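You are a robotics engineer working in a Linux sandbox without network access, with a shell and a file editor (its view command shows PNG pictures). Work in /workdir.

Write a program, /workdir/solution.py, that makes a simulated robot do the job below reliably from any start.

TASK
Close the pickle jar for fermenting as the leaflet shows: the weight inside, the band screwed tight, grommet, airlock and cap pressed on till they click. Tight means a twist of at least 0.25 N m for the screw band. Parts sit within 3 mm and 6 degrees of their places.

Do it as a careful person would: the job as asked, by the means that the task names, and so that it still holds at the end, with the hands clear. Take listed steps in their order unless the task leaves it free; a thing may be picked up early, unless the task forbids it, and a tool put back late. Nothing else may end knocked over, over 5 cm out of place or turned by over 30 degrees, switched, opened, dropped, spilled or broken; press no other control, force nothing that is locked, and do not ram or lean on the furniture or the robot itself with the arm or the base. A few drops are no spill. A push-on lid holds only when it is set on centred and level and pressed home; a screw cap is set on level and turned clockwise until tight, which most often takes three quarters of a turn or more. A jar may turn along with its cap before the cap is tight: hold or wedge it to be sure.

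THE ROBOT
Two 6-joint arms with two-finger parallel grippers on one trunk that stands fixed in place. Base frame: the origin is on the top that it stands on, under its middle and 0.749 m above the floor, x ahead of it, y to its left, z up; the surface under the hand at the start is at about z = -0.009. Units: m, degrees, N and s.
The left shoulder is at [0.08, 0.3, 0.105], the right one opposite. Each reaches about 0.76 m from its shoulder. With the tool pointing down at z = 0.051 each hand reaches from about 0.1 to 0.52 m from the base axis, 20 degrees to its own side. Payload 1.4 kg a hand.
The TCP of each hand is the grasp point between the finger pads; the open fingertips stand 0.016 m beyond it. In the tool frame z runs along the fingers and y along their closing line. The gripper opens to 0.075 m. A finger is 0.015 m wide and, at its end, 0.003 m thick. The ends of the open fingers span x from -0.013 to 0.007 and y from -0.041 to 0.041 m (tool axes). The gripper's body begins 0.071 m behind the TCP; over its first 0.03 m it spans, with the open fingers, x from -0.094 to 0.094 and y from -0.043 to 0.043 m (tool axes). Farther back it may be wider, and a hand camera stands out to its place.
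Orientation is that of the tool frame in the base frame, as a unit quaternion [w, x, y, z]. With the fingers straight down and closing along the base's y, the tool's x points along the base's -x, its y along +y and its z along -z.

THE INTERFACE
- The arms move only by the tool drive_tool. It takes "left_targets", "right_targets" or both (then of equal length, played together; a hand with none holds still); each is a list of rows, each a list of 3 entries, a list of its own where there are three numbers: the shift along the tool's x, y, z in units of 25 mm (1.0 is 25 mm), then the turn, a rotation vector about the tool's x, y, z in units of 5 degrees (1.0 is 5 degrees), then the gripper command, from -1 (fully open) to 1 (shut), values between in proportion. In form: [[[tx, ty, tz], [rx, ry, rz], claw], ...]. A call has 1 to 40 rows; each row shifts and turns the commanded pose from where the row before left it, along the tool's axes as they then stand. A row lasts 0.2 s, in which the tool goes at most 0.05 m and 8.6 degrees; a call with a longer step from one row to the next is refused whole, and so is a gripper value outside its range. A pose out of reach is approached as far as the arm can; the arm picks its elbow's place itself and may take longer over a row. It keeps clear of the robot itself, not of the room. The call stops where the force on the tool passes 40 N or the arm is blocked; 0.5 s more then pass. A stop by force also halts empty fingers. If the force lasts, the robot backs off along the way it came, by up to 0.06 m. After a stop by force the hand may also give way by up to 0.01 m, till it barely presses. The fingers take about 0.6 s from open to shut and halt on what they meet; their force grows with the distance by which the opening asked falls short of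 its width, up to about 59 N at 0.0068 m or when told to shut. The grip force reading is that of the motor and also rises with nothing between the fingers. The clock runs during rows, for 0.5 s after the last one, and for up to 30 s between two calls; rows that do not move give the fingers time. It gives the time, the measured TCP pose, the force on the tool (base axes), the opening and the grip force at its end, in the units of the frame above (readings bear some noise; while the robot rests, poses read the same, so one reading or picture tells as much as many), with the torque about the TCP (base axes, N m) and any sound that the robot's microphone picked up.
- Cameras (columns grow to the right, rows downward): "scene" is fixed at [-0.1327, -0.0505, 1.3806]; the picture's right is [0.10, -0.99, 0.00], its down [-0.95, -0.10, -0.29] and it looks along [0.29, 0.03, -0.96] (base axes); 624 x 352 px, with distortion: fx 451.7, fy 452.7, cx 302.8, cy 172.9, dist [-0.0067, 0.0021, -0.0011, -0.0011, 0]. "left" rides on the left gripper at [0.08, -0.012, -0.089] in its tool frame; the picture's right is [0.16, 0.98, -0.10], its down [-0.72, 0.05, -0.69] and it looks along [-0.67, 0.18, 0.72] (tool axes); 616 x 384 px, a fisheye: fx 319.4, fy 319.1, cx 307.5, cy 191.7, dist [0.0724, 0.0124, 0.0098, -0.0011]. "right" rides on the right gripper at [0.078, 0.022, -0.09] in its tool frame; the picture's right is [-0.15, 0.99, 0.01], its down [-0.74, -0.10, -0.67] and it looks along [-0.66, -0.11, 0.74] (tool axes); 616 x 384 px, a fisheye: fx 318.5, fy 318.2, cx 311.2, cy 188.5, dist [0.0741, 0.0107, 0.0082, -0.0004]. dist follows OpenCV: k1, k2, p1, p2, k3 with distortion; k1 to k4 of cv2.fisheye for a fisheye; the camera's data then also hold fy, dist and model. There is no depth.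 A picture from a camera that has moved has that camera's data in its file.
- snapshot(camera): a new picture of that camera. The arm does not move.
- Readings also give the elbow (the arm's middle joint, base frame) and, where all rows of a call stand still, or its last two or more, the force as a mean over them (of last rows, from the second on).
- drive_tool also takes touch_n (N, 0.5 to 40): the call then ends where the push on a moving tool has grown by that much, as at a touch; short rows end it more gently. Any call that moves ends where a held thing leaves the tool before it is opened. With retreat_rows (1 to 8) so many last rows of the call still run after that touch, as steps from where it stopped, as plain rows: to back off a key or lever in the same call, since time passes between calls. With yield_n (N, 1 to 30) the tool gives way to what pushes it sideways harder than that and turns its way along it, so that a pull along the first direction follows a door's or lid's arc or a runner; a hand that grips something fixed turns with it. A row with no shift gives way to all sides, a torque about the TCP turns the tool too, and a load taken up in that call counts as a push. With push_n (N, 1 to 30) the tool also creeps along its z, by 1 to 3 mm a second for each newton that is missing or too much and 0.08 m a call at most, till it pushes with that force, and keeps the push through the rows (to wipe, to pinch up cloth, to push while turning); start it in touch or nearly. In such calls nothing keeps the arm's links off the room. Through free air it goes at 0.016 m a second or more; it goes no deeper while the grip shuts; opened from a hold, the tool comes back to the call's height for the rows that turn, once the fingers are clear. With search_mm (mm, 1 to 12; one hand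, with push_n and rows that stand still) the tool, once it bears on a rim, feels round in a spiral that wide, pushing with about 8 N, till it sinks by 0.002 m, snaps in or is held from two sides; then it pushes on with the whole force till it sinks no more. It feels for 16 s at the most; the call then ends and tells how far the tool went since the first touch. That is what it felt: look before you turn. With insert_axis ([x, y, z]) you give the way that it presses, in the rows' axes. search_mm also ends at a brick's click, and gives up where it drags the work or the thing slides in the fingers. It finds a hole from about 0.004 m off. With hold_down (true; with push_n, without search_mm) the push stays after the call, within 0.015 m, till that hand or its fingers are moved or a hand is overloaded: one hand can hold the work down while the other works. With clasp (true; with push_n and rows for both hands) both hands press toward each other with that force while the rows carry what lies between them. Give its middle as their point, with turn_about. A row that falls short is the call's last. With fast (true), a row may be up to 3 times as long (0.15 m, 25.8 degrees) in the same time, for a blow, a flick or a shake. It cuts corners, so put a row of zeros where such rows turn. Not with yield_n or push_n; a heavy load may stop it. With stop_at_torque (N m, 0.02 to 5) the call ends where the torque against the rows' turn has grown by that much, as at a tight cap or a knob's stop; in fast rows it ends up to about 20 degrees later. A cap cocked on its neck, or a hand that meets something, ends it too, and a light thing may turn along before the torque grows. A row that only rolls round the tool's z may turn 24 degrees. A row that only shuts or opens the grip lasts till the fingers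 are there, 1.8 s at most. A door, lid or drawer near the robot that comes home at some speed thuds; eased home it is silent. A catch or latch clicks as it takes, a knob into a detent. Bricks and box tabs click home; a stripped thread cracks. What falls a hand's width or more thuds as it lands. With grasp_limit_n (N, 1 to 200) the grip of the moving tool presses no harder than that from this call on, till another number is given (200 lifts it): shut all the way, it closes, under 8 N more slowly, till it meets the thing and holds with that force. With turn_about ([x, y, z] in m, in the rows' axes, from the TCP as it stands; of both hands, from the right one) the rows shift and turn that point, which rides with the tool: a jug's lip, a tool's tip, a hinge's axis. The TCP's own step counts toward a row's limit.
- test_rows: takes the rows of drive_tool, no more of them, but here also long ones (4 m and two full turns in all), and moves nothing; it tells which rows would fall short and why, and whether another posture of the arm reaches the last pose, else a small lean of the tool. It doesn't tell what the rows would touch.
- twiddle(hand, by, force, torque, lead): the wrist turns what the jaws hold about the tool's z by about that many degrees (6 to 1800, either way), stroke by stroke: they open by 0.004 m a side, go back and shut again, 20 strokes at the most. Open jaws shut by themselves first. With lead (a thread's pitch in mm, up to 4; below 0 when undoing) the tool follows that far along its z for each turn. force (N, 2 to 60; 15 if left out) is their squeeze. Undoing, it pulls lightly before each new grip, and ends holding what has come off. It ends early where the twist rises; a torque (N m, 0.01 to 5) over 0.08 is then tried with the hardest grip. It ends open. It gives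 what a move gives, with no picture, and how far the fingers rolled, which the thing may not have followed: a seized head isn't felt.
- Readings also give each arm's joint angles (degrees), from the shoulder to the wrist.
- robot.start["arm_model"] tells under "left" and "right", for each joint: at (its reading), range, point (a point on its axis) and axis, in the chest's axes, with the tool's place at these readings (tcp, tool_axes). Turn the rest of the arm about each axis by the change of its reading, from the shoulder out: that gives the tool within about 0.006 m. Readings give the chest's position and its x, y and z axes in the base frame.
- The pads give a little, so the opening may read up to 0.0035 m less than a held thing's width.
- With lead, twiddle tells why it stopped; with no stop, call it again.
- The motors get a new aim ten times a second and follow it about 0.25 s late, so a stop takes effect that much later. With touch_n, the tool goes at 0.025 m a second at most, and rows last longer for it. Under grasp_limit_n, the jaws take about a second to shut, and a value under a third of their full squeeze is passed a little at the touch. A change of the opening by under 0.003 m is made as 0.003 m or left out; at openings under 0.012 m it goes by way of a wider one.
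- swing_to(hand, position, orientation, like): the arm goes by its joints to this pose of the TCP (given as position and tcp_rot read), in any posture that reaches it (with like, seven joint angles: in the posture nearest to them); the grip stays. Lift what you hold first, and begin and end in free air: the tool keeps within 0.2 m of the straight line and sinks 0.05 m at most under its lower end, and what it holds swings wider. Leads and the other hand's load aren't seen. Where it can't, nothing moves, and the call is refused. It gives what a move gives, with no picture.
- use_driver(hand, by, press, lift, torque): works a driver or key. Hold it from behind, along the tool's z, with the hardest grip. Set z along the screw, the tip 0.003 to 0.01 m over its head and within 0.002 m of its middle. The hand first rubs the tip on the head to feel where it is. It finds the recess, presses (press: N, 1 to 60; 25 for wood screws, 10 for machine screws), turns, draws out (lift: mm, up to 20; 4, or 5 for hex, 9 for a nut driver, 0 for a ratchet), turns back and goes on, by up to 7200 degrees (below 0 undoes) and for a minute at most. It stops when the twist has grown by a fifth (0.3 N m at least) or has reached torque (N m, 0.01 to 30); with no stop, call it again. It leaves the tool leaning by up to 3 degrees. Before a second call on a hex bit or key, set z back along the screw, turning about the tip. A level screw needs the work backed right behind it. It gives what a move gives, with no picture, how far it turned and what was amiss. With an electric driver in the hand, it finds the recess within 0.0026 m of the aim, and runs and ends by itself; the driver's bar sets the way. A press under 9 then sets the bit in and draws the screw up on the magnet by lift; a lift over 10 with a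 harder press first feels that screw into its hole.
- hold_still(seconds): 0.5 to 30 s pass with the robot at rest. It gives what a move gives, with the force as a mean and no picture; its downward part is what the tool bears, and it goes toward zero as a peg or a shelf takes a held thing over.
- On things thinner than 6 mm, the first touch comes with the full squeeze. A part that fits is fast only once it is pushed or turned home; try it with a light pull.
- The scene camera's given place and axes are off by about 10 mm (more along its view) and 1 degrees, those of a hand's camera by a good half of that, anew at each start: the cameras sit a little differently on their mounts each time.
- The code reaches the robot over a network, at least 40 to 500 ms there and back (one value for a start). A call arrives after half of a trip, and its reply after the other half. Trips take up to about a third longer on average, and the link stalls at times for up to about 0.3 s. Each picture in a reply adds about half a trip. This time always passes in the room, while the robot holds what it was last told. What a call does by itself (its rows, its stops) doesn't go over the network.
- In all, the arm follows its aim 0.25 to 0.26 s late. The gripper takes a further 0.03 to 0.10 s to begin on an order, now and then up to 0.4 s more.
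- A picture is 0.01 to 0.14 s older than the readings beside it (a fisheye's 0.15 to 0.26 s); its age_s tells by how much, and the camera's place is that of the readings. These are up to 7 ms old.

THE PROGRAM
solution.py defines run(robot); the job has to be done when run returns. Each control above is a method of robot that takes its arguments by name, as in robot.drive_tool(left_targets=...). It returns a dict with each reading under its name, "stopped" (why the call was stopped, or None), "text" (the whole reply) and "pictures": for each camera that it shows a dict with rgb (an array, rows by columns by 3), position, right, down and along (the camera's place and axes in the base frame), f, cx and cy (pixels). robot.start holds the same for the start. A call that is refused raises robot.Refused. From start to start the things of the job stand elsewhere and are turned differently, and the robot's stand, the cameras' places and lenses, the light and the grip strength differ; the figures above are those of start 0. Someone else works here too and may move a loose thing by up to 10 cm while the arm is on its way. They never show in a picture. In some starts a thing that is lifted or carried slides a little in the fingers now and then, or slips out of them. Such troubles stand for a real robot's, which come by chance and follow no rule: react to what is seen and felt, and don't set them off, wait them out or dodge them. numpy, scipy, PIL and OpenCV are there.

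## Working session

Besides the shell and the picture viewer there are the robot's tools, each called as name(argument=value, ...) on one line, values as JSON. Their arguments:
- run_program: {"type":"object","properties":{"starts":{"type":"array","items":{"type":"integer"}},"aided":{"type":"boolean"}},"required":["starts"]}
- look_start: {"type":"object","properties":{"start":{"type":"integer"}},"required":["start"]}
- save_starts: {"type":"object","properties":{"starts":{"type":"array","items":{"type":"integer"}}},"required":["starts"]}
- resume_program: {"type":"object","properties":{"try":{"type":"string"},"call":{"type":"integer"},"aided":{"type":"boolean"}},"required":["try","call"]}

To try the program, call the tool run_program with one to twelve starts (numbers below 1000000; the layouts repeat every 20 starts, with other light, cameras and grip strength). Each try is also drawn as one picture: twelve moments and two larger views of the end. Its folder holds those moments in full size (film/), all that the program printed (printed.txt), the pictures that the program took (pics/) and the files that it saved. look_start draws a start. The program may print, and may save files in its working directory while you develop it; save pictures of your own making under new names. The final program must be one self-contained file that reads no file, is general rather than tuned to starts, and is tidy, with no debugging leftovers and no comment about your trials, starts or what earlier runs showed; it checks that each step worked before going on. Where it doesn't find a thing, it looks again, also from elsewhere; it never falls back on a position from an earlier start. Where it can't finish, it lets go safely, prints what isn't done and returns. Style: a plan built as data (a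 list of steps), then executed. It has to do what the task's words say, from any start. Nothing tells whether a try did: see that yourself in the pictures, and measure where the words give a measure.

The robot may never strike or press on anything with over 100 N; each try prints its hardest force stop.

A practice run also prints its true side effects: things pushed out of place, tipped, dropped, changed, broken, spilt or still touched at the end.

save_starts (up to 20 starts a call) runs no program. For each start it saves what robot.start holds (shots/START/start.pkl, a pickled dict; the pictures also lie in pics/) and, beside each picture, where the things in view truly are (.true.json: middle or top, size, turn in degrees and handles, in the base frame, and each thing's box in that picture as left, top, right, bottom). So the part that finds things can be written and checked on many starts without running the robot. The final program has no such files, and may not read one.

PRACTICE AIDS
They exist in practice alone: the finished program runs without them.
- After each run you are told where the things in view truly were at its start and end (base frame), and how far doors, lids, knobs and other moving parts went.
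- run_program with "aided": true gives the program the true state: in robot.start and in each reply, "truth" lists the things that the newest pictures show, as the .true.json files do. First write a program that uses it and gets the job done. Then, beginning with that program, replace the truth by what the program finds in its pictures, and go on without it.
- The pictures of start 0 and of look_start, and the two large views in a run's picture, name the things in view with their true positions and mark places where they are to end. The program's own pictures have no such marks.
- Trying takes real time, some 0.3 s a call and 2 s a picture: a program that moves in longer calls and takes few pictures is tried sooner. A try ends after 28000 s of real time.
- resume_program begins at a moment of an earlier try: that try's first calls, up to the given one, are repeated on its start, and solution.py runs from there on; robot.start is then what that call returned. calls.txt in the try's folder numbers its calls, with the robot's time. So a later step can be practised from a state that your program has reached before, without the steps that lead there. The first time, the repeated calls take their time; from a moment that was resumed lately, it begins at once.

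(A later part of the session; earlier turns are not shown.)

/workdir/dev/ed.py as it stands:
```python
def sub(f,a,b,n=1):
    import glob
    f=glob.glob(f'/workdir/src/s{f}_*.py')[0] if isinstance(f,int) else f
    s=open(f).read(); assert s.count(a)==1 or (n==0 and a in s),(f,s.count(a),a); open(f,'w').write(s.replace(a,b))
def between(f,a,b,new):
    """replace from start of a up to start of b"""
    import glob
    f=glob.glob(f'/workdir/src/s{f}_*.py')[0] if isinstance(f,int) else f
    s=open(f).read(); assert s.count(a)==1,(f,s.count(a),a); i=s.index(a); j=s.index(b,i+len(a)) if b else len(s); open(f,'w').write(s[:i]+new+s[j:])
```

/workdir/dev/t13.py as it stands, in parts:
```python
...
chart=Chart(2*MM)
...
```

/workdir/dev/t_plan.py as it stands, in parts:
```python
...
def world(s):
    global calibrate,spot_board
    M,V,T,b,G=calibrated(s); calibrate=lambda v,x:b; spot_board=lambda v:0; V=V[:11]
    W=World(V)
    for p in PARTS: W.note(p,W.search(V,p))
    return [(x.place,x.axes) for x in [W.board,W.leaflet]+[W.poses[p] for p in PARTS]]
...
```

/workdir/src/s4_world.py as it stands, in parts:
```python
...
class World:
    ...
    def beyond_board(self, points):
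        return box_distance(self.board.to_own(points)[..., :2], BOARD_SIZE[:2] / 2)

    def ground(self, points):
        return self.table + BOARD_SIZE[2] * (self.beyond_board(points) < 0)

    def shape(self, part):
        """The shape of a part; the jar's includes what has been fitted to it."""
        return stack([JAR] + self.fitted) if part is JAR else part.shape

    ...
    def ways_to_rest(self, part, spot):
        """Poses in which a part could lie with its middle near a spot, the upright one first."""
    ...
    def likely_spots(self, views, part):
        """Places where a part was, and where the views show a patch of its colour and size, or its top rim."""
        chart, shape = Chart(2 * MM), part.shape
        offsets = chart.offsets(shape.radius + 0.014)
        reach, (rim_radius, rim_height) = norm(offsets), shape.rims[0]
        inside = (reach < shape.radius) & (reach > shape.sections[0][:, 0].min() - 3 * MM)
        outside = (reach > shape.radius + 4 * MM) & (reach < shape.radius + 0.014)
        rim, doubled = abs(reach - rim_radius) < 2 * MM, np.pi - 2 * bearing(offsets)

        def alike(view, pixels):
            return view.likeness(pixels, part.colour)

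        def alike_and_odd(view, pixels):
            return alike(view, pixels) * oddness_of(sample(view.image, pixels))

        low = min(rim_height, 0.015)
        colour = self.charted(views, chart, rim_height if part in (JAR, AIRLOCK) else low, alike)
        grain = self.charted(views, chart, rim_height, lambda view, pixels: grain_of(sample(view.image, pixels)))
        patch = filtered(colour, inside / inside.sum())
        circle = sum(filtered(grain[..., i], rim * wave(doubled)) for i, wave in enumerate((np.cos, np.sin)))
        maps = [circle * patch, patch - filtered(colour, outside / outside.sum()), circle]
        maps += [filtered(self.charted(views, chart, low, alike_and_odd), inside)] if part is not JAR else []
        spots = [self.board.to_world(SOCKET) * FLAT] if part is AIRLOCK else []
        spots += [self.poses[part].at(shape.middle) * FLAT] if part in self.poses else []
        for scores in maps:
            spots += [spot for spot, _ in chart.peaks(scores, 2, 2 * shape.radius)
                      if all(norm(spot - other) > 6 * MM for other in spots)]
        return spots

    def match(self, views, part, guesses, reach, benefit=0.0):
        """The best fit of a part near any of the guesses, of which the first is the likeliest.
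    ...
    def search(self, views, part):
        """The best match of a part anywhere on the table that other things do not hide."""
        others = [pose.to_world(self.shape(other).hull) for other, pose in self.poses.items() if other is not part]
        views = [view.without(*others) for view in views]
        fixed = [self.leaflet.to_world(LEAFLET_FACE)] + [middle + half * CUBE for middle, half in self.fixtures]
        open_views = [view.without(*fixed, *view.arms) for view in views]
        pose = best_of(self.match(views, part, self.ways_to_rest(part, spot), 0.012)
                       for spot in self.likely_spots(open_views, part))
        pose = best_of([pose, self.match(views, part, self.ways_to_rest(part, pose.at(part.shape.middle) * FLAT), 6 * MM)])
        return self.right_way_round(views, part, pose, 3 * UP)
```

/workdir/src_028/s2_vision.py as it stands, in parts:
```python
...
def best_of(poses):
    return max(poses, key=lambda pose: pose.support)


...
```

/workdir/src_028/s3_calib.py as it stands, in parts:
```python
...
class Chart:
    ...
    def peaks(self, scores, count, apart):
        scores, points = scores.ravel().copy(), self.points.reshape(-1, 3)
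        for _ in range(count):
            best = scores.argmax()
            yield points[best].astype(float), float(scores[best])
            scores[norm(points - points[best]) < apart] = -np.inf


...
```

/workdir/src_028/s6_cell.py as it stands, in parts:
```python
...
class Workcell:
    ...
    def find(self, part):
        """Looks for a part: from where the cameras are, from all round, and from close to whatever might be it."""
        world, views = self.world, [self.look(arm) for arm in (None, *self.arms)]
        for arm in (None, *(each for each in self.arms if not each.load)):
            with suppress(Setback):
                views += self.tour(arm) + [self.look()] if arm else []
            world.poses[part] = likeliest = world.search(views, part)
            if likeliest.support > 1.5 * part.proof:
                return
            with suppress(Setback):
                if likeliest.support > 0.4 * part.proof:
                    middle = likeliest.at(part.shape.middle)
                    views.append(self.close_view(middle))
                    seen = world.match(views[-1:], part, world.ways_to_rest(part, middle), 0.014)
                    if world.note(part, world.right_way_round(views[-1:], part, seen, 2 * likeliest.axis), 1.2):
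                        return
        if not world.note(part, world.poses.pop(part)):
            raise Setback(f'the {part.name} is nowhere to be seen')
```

View /workdir/v/a.png

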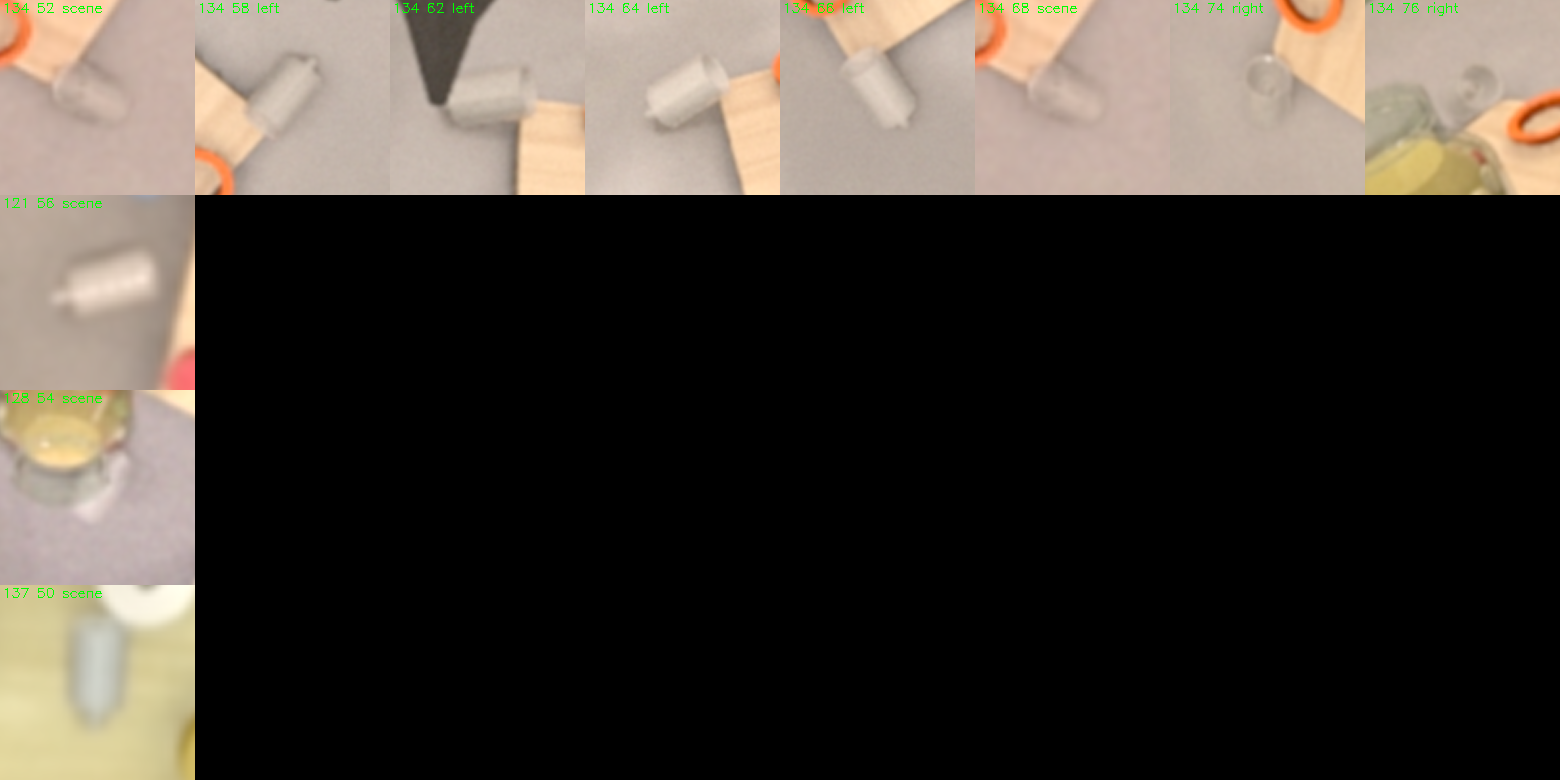

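```bash
cd /workdir/dev && cat > e.py <<'E'
from ed import *
sub(4,'''    def ground(self, points):''','''    def odds(self, points):
        """How likely it is that a part has strayed as far from the board as these points, from 0 to 1."""
        return 1 / (1 + (np.maximum(0, self.beyond_board(points)) / 0.2) ** 3)

    def ground(self, points):''')
sub(4,'''chart.peaks(scores, 2, 2 * shape.radius)''','''chart.peaks(scores * self.odds(chart.points), 2, 2 * shape.radius)''')
sub(4,'''        pose = best_of(self.match(views, part, self.ways_to_rest(part, spot), 0.012)
                       for spot in self.likely_spots(open_views, part))
''','''        pose = max((self.match(views, part, self.ways_to_rest(part, spot), 0.012)
                    for spot in self.likely_spots(open_views, part)), key=lambda each: each.support * self.odds(each.place))
''')
sub(6,"if likeliest.support > 1.5 * part.proof:","if likeliest.support * world.odds(likeliest.place) > 1.5 * part.proof:")
E
python e.py; time python t_find.py 24 27 28 | sort; python t_srv.py 24:84 22:44 20:44 28:127 28:125 28:131
```

```text
024:82 372:374 3 jar s0.19 e3 t0/0 [254.  34.  73.] at truth s0.22 like0.35 spot24
024:84 413:415 3 airlock float s0.27 e4 t91/89 [ -19. -109.    5.] at truth s0.25 like0.96 spot8
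024:85 61:63 3 glass weight s0.51 e1 t1/0 [335. 187.  24.] at truth s0.51 like0.94 spot1
024:87 514:516 3 airlock cap s0.58 e1 t29/30 [ 302. -133.    6.] at truth s0.58 like0.85 spot1
024:91 28:30 3 jar s0.00 e751 t1/0 [ 165. -193.   58.] at truth s0.01 like0.09 spot287
024:91 28:42 9 jar s0.06 e3 t1/0 [ 165. -193.   58.] at truth s0.06 like0.26 spot7
024:91 28:54 15 jar s0.22 e4 t1/0 [ 165. -193.   58.] at truth s0.19 like0.35 spot3
024:93 170:172 3 vented lid s0.75 e2 t1/0 [135. 211.  12.] at truth s0.75 like0.95 spot2
024:93 229:231 3 vented lid s0.65 e4 t1/0 [ 241. -174.   -3.] at truth s0.67 like0.81 spot3
024:94 162:164 3 vented lid s0.68 e2 t1/0 [394.  88.  17.] at truth s0.67 like0.96 spot2
024:95 39:41 3 jar s0.26 e2 t0/0 [ 275. -138.   69.] at truth s0.23 like0.55 spot2
027:114 52:54 3 airlock s0.21 e13 t90/90 [341. -65.  26.] at truth s0.17 like0.90 spot5
027:114 52:68 9 airlock s0.09 e10 t90/90 [341. -65.  26.] at truth s0.00 like0.63 spot13
027:114 52:82 15 airlock s0.18 e1 t89/90 [341. -65.  26.] at truth s0.17 like0.82 spot8
027:117 119:121 3 jar s0.51 e5 t1/0 [286. -36.  70.] at truth s0.50 like0.78 spot4
027:117 245:247 3 vented lid s0.35 e173 t178/0 [234. 105.  41.] at truth s0.00 like0.16 spot180
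027:117 245:262 9 vented lid s0.34 e177 t1/0 [234. 105.  41.] at truth s0.00 like0.48 spot76
027:117 245:276 15 vented lid s0.55 e176 t1/0 [234. 105.  41.] at truth s-0.01 like0.41 spot179
027:117 508:510 3 grommet s0.43 e4 t2/90 [ 269. -169.   18.] at truth s0.43 like0.86 spot3
027:117 57:59 3 airlock s0.09 e18 t91/90 [416. -13.  23.] at truth s0.17 like0.75 spot23
027:117 57:76 9 airlock s0.23 e2 t89/90 [416. -13.  23.] at truth s0.23 like0.87 spot8
027:117 57:91 15 airlock s0.04 e286 t89/90 [416. -13.  23.] at truth s0.14 like0.85 spot133
027:81 51:53 3 airlock cap s0.63 e4 t1/0 [369. -94.  12.] at truth s0.65 like0.98 spot4
027:88 52:54 3 vented lid s0.81 e2 t1/0 [405.  -2.  15.] at truth s0.79 like0.98 spot3
027:92 485:487 3 airlock s0.43 e1 t1/0 [ 342. -189.   45.] at truth s0.39 like0.64 spot6
027:92 485:502 9 airlock s0.36 e2 t1/0 [ 342. -189.   45.] at truth s0.12 like0.46 spot1
027:98 59:61 3 grommet s0.07 e227 t6/52 [269. -40.  23.] at truth s0.30 like0.77 spot43
027:98 59:75 9 grommet s0.27 e4 t1/52 [269. -40.  23.] at truth s0.26 like0.66 spot4
027:99 205:207 3 vented lid s0.22 e1 t180/180 [398. 216.  16.] at truth s0.17 like0.47 spot9
027:99 205:219 9 vented lid s0.56 e2 t180/180 [398. 216.  16.] at truth s0.46 like0.68 spot3
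027:99 222:224 3 vented lid s0.17 e387 t61/180 [398. 216.  16.] at truth s0.32 like0.89 spot61
027:99 222:239 9 vented lid s0.43 e2 t180/180 [398. 216.  16.] at truth s0.29 like0.97 spot5
027:99 222:253 15 vented lid s0.43 e2 t0/180 [398. 216.  16.] at truth s0.29 like0.93 spot5
027:99 55:57 3 vented lid s0.78 e2 t1/0 [255. 291.  16.] at truth s0.78 like0.98 spot1
027:99 83:85 3 jar s0.18 e2 t2/0 [197. -48.  74.] at truth s0.10 like0.19 spot1
028:121 56:58 3 airlock s0.19 e19 t91/90 [ 329. -160.    8.] at truth s0.19 like0.98 spot14
028:123 55:57 3 sealing ring s0.64 e4 t0/0 [415. 117.  14.] at truth s0.65 like0.98 spot4
028:128 54:56 3 airlock s0.07 e608 t88/90 [ 430. -284.   11.] at truth s0.08 like0.85 spot161
028:128 54:70 9 airlock s0.08 e372 t87/90 [ 430. -284.   11.] at truth s0.17 like0.94 spot74
028:128 54:84 15 airlock s0.17 e4 t89/90 [ 430. -284.   11.] at truth s0.19 like0.97 spot13
028:130 476:478 3 airlock cap s0.63 e1 t0/0 [ 261. -149.   21.] at truth s0.63 like0.99 spot1
028:131 68:70 3 glass weight s0.36 e2 t30/33 [123. 113.  17.] at truth s0.36 like0.72 spot3
028:134 502:504 3 airlock s0.11 e7 t88/64 [429. 256.  15.] at truth s0.09 like0.67 spot9
028:134 52:54 3 airlock s0.05 e457 t1/64 [430. 255.  15.] at truth s0.11 like0.98 spot392
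028:134 52:68 9 airlock s0.11 e5 t91/64 [430. 255.  15.] at truth s0.14 like0.97 spot10
028:134 52:82 15 airlock s0.13 e5 t92/64 [430. 255.  15.] at truth s0.11 like0.96 spot21
028:137 50:52 3 airlock s0.21 e17 t87/90 [282.  85.  23.] at truth s0.15 like0.97 spot3
028:137 80:82 3 jar s0.60 e2 t3/0 [284. -36.  70.] at truth s0.59 like0.92 spot3
028:139 56:58 3 vented lid s0.78 e2 t1/0 [252. 290.  18.] at truth s0.78 like0.98 spot2
028:139 84:86 3 jar s0.38 e2 t0/0 [195. -49.  76.] at truth s0.36 like0.42 spot2
022:44 ja.44 ba.70 li.67 ri.81 ca.64 fl.23 we.48 gr.67 ai.40 36s
024:84 ja.32 ba.66 li.66 ri.73 ca.67 fl.25 we.33 gr.57 ai.43 37s
020:44 ja.43 ba.69 li.67 ri.80 ca.69 fl.24 we.49 gr.64 ai.45 34s
028:127 ja.30 ba.64 li.71 ri.58 ca.50 fl.59 we.26 gr.61 ai.24 34s
028:125 ja.37 ba.59 li.53 ri.72 ca.68 fl.70 we.45 gr.51 ai.34 33s
028:131 ja.38 ba.72 li.71 ri.78 ca.45 fl.69 we.44 gr.58 ai.32 33s
real	1m18.588s
user	2m25.307s
sys	0m2.898s
```

```bash
cd /workdir && cat src/s1_geom.py src/s3_calib.py && ./build.sh final && awk 'length>120' solution.py | wc -l; awk '{print length}' solution.py | sort -n | tail -3
```

```text
"""Closes a pickle jar for fermenting with a two-armed robot.

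The program surveys the table, calibrates both arms against what their cameras see, and then
works through PLAN. Lengths are metres and angles radians, unless a name or comment says otherwise.
"""
from contextlib import contextmanager, suppress
from copy import copy
from dataclasses import dataclass
from itertools import product

import cv2
import numpy as np
from scipy.optimize import least_squares
from scipy.spatial.distance import cdist
from scipy.spatial.transform import Rotation

MM, DEG = 1e-3, np.pi / 180
AHEAD, LEFT, UP = np.eye(3)
FLAT = AHEAD + LEFT
FULL_OPENING = 0.075


# ---------------------------------------------------------------- geometry

def norm(v):
    return np.linalg.norm(v, axis=-1)


def dot(a, b):
    return (a * b).sum(-1)


def unit(v):
    return v / (norm(v)[..., None] + 1e-12)


def along(amount, direction):
    return np.asarray(amount)[..., None] * direction


def turn(vector):
    """Rotation matrices for rotation vectors."""
    vector = np.asarray(vector, float)
    return Rotation.from_rotvec(vector.reshape(-1, 3)).as_matrix().reshape(vector.shape + (3,))


def about(axis, angle):
    return turn(along(angle, axis))


def turn_vector(matrix):
    return Rotation.from_matrix(matrix).as_rotvec()


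def apply(matrix, v):
    return (matrix @ np.asarray(v)[..., None])[..., 0]


def angle_between(a, b):
    return np.arctan2(norm(np.cross(a, b)), dot(a, b))


def swing(a, b):
    """The shortest rotation that takes direction a to direction b."""
    return about(unit(np.cross(a, b)), angle_between(a, b))


def frame(axis):
    """A rotation whose z is the given axis."""
    x = unit(np.cross(LEFT if abs(axis[1]) < 0.9 else AHEAD, axis))
    return np.array([x, np.cross(axis, x), axis]).T


def squared_up(matrix):
    u, _, vt = np.linalg.svd(matrix)
    return u @ vt


def heading(angle):
    return along(np.cos(angle), AHEAD) + along(np.sin(angle), LEFT)


def bearing(v):
    return np.arctan2(v[..., 1], v[..., 0])


def grid(*axes):
    """All combinations of the given values, one in each row."""
    return np.stack(np.meshgrid(*axes, indexing='ij'), -1).reshape(-1, len(axes)).astype(float)


def spread(limit, step):
    count = int(limit / step + 0.5)
    return np.arange(-count, count + 1) * step


def inclined(slopes, step):
    """Directions that are so many degrees off the vertical, toward headings that are step degrees apart."""
    return np.vstack([np.cos(slope * DEG) * UP + np.sin(slope * DEG) * heading(np.arange(0, 360, step) * DEG)
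                      if slope % 180 else np.cos(slope * DEG) * UP for slope in slopes])


def box_distance(points, half):
    """Signed distance to a box around the origin."""
    beyond = abs(points) - half
    return norm(np.maximum(beyond, 0)) + np.minimum(beyond.max(-1), 0)


def hand_axes(yaw, pitch, lean=0.0, roll=0.0):
    """Tool axes for fingers that point down, pitched toward the heading yaw and leant sideways."""
    return (about(UP, yaw) @ about(-LEFT, pitch) @ about(AHEAD, lean)
            @ np.diag([-1.0, 1.0, -1.0]) @ about(UP, roll))


class Linkage:
    """Closed-form kinematics of an arm: base yaw, three pitch joints, wrist lean and roll."""

    def __init__(self, model, chest):
        used = [0, 1, 3, 4, 5, 6]
        points, axes = np.array(model['point'])[used] + chest, np.array(model['axis'])[used]
        tcp, tool = np.array(model['tcp']) + chest, squared_up(np.array(model['tool_axes']).T)
        wrist = points[5] + axes[5] * dot(points[4] - points[5], axes[5])
        self.base = points[0] * FLAT
        plane = np.array([unit((wrist - self.base) * FLAT), UP]).T
        chain = (np.vstack([points[1:4], wrist]) - self.base) @ plane
        self.shoulder, self.lengths = chain[0], norm(np.diff(chain, axis=0))
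        self.wrist = (wrist - tcp) @ tool
        q = self.joints(tcp, tool)
        inward = -heading(q[0] + np.pi / 2)
        own_axes = np.array([UP, inward, inward, inward, np.cross(inward, tool[:, 2]), tool[:, 2]])
        travel = np.radians(np.array(model['range']) - np.array(model['at'])[:, None])[used]
        self.limits = np.sort(q[:, None] + np.sign(dot(own_axes, axes))[:, None] * travel) + [DEG, -DEG]
        self.limits[2, 1] = min(self.limits[2, 1], -12 * DEG)

    def joints(self, position, axes):
        """Joint angles for tool poses; a pose out of reach gives an elbow beyond its limit."""
        upper, fore, link = self.lengths
        wrist = position + axes @ self.wrist - self.base
        yaw = bearing(wrist)
        local = about(UP, -yaw) @ axes
        pitch = np.arctan2(local[..., 0, 2], -local[..., 2, 2])
        out = norm(wrist * FLAT) - link * np.sin(pitch) - self.shoulder[0]
        up = wrist[..., 2] + link * np.cos(pitch) - self.shoulder[1]
        stretch = (out ** 2 + up ** 2 - upper ** 2 - fore ** 2) / (2 * upper * fore)
        elbow = -np.arccos(np.clip(stretch, -1, 1))
        shoulder = np.arctan2(up, out) - np.arctan2(fore * np.sin(elbow), upper + fore * np.cos(elbow))
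        return np.stack([yaw, shoulder, elbow, pitch - shoulder - elbow,
                         np.arcsin(np.clip(local[..., 1, 2], -1, 1)),
                         np.arctan2(local[..., 1, 0], local[..., 1, 1])], -1)

    def skeleton(self, q):
        """Places of shoulder, elbow, wrist pitch joint and wrist centre."""
        out = heading(q[..., 0])
        slopes = np.cumsum(q[..., 1:4], -1) - [0, 0, np.pi / 2]
        points = [self.base + self.shoulder[0] * out + self.shoulder[1] * UP]
        for i, length in enumerate(self.lengths):
            points.append(points[-1] + length * (along(np.cos(slopes[..., i]), out)
                                                 + along(np.sin(slopes[..., i]), UP)))
        return points

    def pose(self, q):
        axes = hand_axes(q[..., 0], q[..., 1:4].sum(-1), q[..., 4], q[..., 5])
        return self.skeleton(q)[-1] - axes @ self.wrist, axes

# ---------------------------------------------------------------- calibration

BOARD_SIZE = np.array([0.480, 0.280, 0.015])
WORK_AREA = np.array([[-0.16, -0.56], [0.72, 0.56]])
CUBE = grid([-1, 1], [-1, 1], [-1, 1])
PALM = grid([-0.090, 0.020], [-0.094, 0.094], [-0.100, -0.066])


class Chart:
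    """A regular grid over the table top; its maps are indexed by x, then y."""

    def __init__(self, cell, area=WORK_AREA):
        self.cell = cell
        xs, ys = (np.arange(low, high, cell) for low, high in area.T)
        self.points = grid(xs, ys, [0]).reshape(len(xs), len(ys), 3).astype(np.float32)

    def offsets(self, reach):
        steps = spread(reach, self.cell)
        return grid(steps, steps, [0]).reshape(len(steps), len(steps), 3)

    def peaks(self, scores, count, apart):
        scores, points = scores.ravel().copy(), self.points.reshape(-1, 3)
        for _ in range(count):
            best = scores.argmax()
            yield points[best].astype(float), float(scores[best])
            scores[norm(points - points[best]) < apart] = -np.inf


def filtered(values, kernel):
    return cv2.filter2D(values.astype(np.float32), -1, kernel.astype(np.float32), borderType=cv2.BORDER_CONSTANT)


class FixedCamera:
    """The scene camera, with the errors of its given place and axes."""
    SPREAD = np.repeat([12 * MM, DEG], 3)

    def __init__(self):
        self.errors, self.cast = np.zeros(6), np.zeros(3)

    def camera(self, given):
        return Pose(given.place + self.errors[:3], turn(self.errors[3:]) @ given.axes)


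class ArmModel:
    """Links an arm's readings to its true pose.

    The errors are six joint offsets, a tilt and a shift of the base, and a turn of the hand's camera.
    """
    SPREAD = np.r_[np.radians([0.4, 1.0, 0.5, 2.5, 1.8, 1.8, 0.3, 1.3]), 9 * MM, 3 * MM, 3 * MM, [0.4 * DEG] * 3]

    def __init__(self, linkage, tool, view, opening):
        self.linkage = linkage
        self.tool_from_camera = tool.seen_from(view.given)
        self.mount = camera_mount(view, tool, opening)
        self.errors, self.cast = np.zeros(len(self.SPREAD)), np.zeros(3)

    @property
    def stand(self):
        tilt = turn(np.r_[self.errors[6:8], 0])
        return Pose(self.linkage.base - tilt @ self.linkage.base + self.errors[8:11], tilt)

    @property
    def limits(self):
        """The least and the greatest readings of the joints at which their true angles are in range too."""
        return np.clip(self.linkage.limits.T - self.errors[:6], *self.linkage.limits.T)

    def slack(self, joints):
        """How far the nearest joint is from its limit."""
        low, high = self.limits
        return np.minimum(joints - low, high - joints).min(-1)

    def pose(self, joints):
        """The true tool pose for joint angles as they are read."""
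        return self.stand.carrying(Pose(*self.linkage.pose(joints + self.errors[:6])))

    def joints(self, pose):
        """The joint angles that are read at a true tool pose."""
        local = pose.seen_from(self.stand)
        return self.linkage.joints(local.place, local.axes) - self.errors[:6]

    def true(self, reading):
        return self.pose(self.linkage.joints(reading.place, reading.axes))

    def camera_on(self, tool):
        return tool.carrying(Pose(np.zeros(3), turn(self.errors[11:]))).carrying(self.mount)

    def camera(self, given):
        return self.camera_on(self.true(given.carrying(self.tool_from_camera)))

    def skeleton(self, joints):
        """Places of foot, shoulder, elbow, the bend of the forearm, wrist pitch joint and wrist centre."""
        shoulder, elbow, *wrist = self.linkage.skeleton(joints + self.errors[:6])
        bend = elbow + 0.055 * np.cross(unit(wrist[0] - elbow), heading(joints[..., 0] + np.pi / 2))
        return self.stand.to_world(np.stack([self.linkage.base + 0 * elbow, shoulder, elbow, bend, *wrist], -2))

    def bodies(self, joints, opening):
        """The corners of convex pieces that cover the arm."""
        tool, chain = self.pose(joints), self.skeleton(joints)
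        links = [np.vstack([a + 0.04 * CUBE, b + 0.04 * CUBE]) for a, b in zip(chain, chain[1:])]
        stalk = np.vstack([chain[-1] + 0.01 * CUBE, tool.to_world(self.mount.place + 0.02 * CUBE)])
        return links + [stalk] + hand_bodies(tool, opening)

    def view(self, picture, opening):
        """A hand camera's picture, placed, with the hand itself masked."""
        view = View(picture, self)
        return view.without(*hand_bodies(self.true(view.given.carrying(self.tool_from_camera)), opening))


def hand_bodies(tool, opening):
    """The corners of the convex pieces that a gripper is made of."""
    pieces = [on_finger(np.vstack(pair), side, opening)
              for side in (1, -1) for pair in zip(FINGER_SECTIONS, FINGER_SECTIONS[1:])]
    return [tool.to_world(corners) for corners in [PALM] + pieces]


def spot_board(views):
    """A rough pose of the board: the rectangle of its size that is warmer in colour than what is round it."""
    chart, warmth, found = Chart(5 * MM), 0, []
    for view in views:
        seen, shown = sample(view.warmth, view.project(chart.points)), view.sees(chart.points)
        warmth += shown * np.clip(seen - blurred(seen * shown, 8) / (blurred(shown, 8) + 1e-6), -0.1, 0.1)
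    for axes in about(UP, np.arange(-180, 0, 2) * DEG):
        inside = -box_distance((chart.offsets(0.32) @ axes)[..., :2], BOARD_SIZE[:2] / 2)
        kernel = np.sign(inside) * (abs(inside) < 0.035)
        scores = filtered(warmth, kernel / np.where(kernel > 0, (kernel > 0).sum(), (kernel < 0).sum()))
        found += [Pose(place, axes, score) for place, score in chart.peaks(scores, 1, 0)]
    return best_of(found)


def board_outline(view, board):
    """The four sides of the board's silhouette, in the board's axes."""
    eye, half = board.to_own(view.eye), BOARD_SIZE / 2
    sides = []
    for out in heading(np.arange(4) * np.pi / 2):
        run = np.cross(UP, out)
        middle = out * half - (BOARD_SIZE[2] - 2 * MM) * (dot(eye - out * half, out) > 0) * UP
        sides.append([middle - run * (half - 0.015), middle + run * (half - 0.015)])
    return np.array(sides)


def board_sightings(view, board, reach):
    """Where a view shows the board's outline: points of the board, their pixels, normals and weights."""
    outline = Wire(board_outline(view, board), 8 * MM)
    pixels, normals = view.trace(*outline.edges(view, board))
    if reach > 4:
        steps = np.arange(-reach, reach + 1.0)
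        lines = pixels[:, None] + steps[:, None] * normals[:, None]
        inner, outer = lines - 3 * normals[:, None], lines + 3 * normals[:, None]
        drop = np.tanh(6 * (sample(view.warmth, inner) - sample(view.warmth, outer)))
        merit = drop * sample(view.clear, inner) * sample(view.clear, outer) * np.exp(-0.3 * (steps / reach) ** 2)
        offsets, weights = steps[merit.argmax(1)], merit.max(1) > 0.4
    else:
        offsets, weights = view.nearest_edges(pixels, normals, reach)
    return outline.points, pixels + along(offsets, normals), normals * weights[:, None]


def calibrate(views, board):
    """Adjusts the errors of arms and cameras till all views agree on the level board, and returns its pose."""
    sources = list(dict.fromkeys(view.source for view in views))
    cuts = np.cumsum([len(source.SPREAD) for source in sources])

    def adopt(state):
        *errors, shift = np.split(state, cuts)
        for source, values in zip(sources, errors):
            source.errors = values * source.SPREAD
        for view in views:
            view.place()
        return Pose(board.place + shift[:3] * [0.05, 0.05, 0.02], about(UP, shift[3] * 4 * DEG) @ board.axes)

    def misfit(state, sightings, tolerance):
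        pose = adopt(state)
        misses = np.concatenate([dot(view.project(pose.to_world(points)) - pixels, normals)
                                 for view, (points, pixels, normals) in zip(views, sightings)]) / tolerance
        return np.r_[state, 0.5 * np.sign(misses) * np.sqrt(np.log1p(misses ** 2))]

    state = np.zeros(cuts[-1] + 4)
    for reach in (60, 40, 20, 10, 5, 3, 2):
        pose = adopt(state)
        sightings = [board_sightings(view, pose, reach) for view in views]
        state = least_squares(misfit, state, args=(sightings, 0.4 * reach), method='lm', ftol=1e-3).x
    return adopt(state)


def anchor(view, board):
    """Takes up the play that calibration leaves, by nudging one view's camera on to the board's outline."""
    camera = Pose(view.eye, view.axes)
    outline = Wire(camera.to_own(board.to_world(board_outline(view, board))), 8 * MM)
    camera = camera.carrying(camera.seen_from(fit([view], outline, camera, MM, 0.3 * DEG, (6, 4, 3, 2))))
    view.eye, view.axes = camera.place, camera.axes


def balance_colours(views, board):
    """Takes the tone midway between board and table as each camera's neutral."""
    spots = grid(spread(0.30, 0.01), spread(0.19, 0.01), [0])
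    beyond = box_distance(spots[:, :2], BOARD_SIZE[:2] / 2)
    patches = [board.to_world(spots[beyond < -0.01]), board.to_world(spots[beyond > 0.015] - BOARD_SIZE * UP)]
    for source in {view.source for view in views}:
        tones = [np.vstack([sample(view.tones, view.project(patch[view.sees(patch) > 0.9]))
                            for view in views if view.source is source]) for patch in patches]
        source.cast = np.mean([np.median(tone, 0) for tone in tones if len(tone)], 0)
2154 solution.py
12
123
124
125
```

```bash
cd /workdir && cat build.sh && wc -l src/*.py && awk 'length>120 {print FILENAME":"FNR": "$0}' src/*.py
```

```text
#!/bin/sh
cd /workdir; cat src/s[0-9]_*.py > solution.py; [ "$1" = final ] || cat dev/debug.py $1 >> solution.py; python -c "import ast;ast.parse(open('solution.py').read())"; wc -l solution.py
   163 src/s1_geom.py
   383 src/s2_vision.py
   201 src/s3_calib.py
   290 src/s4_world.py
   237 src/s5_arm.py
   194 src/s6_cell.py
   301 src/s7_hands.py
   385 src/s8_job.py
  2154 total
src/s2_vision.py:275:     return sum((sample(view.tones, view.project(circles))[..., 2].std() - 0.17) * max(0, -unit(pose.to_own(view.eye))[2])
src/s2_vision.py:335:     return scatter(unit(point - view.eye), 0.25 * MM * norm(point - view.eye) / shape.radius) + scatter(UP, MM, 0.1 * MM)
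src/s4_world.py:266:         """A pose or its end-for-end twin, whichever explains the views better; in doubt, that with the expected axis."""
src/s4_world.py:288:                     for spot in self.likely_spots(open_views, part)), key=lambda each: each.support * self.odds(each.place))
src/s4_world.py:289:         pose = best_of([pose, self.match(views, part, self.ways_to_rest(part, pose.at(part.shape.middle) * FLAT), 6 * MM)])
src/s5_arm.py:101:         droop = 0.25 * np.minimum(0, hand[:, 0]) * np.maximum(0, tool.axes[..., 2, :1])  # of a hand that is pitched back
src/s5_arm.py:225:                 self.link.call('swing_to', hand=self.side, position=self.aim.place.tolist(), orientation=quaternion.tolist())
src/s6_cell.py:132:             lines = point + along(np.arange(0.04, 0.18, 0.02)[:, None], unit(poses.place + apply(poses.axes, eye) - point))
src/s7_hands.py:96:         world.poses[part] = Pose(middle - part.shape.middle * UP, np.eye(3), doubt=depth_doubt(view, part.shape, middle))
src/s7_hands.py:169:         """Touches the ground beside a part with the open fingers, and corrects the part's place and the grip by that."""
src/s7_hands.py:188:             slide, doubt, prior = seen.at(tip) - held.at(tip), seen.doubt[:3, :3], scatter(held.axis, lengthwise, across)
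src/s7_hands.py:194:         """Opens the fingers, unless pushing only after easing off, and lifts the hand. Notes where the part was left."""
```

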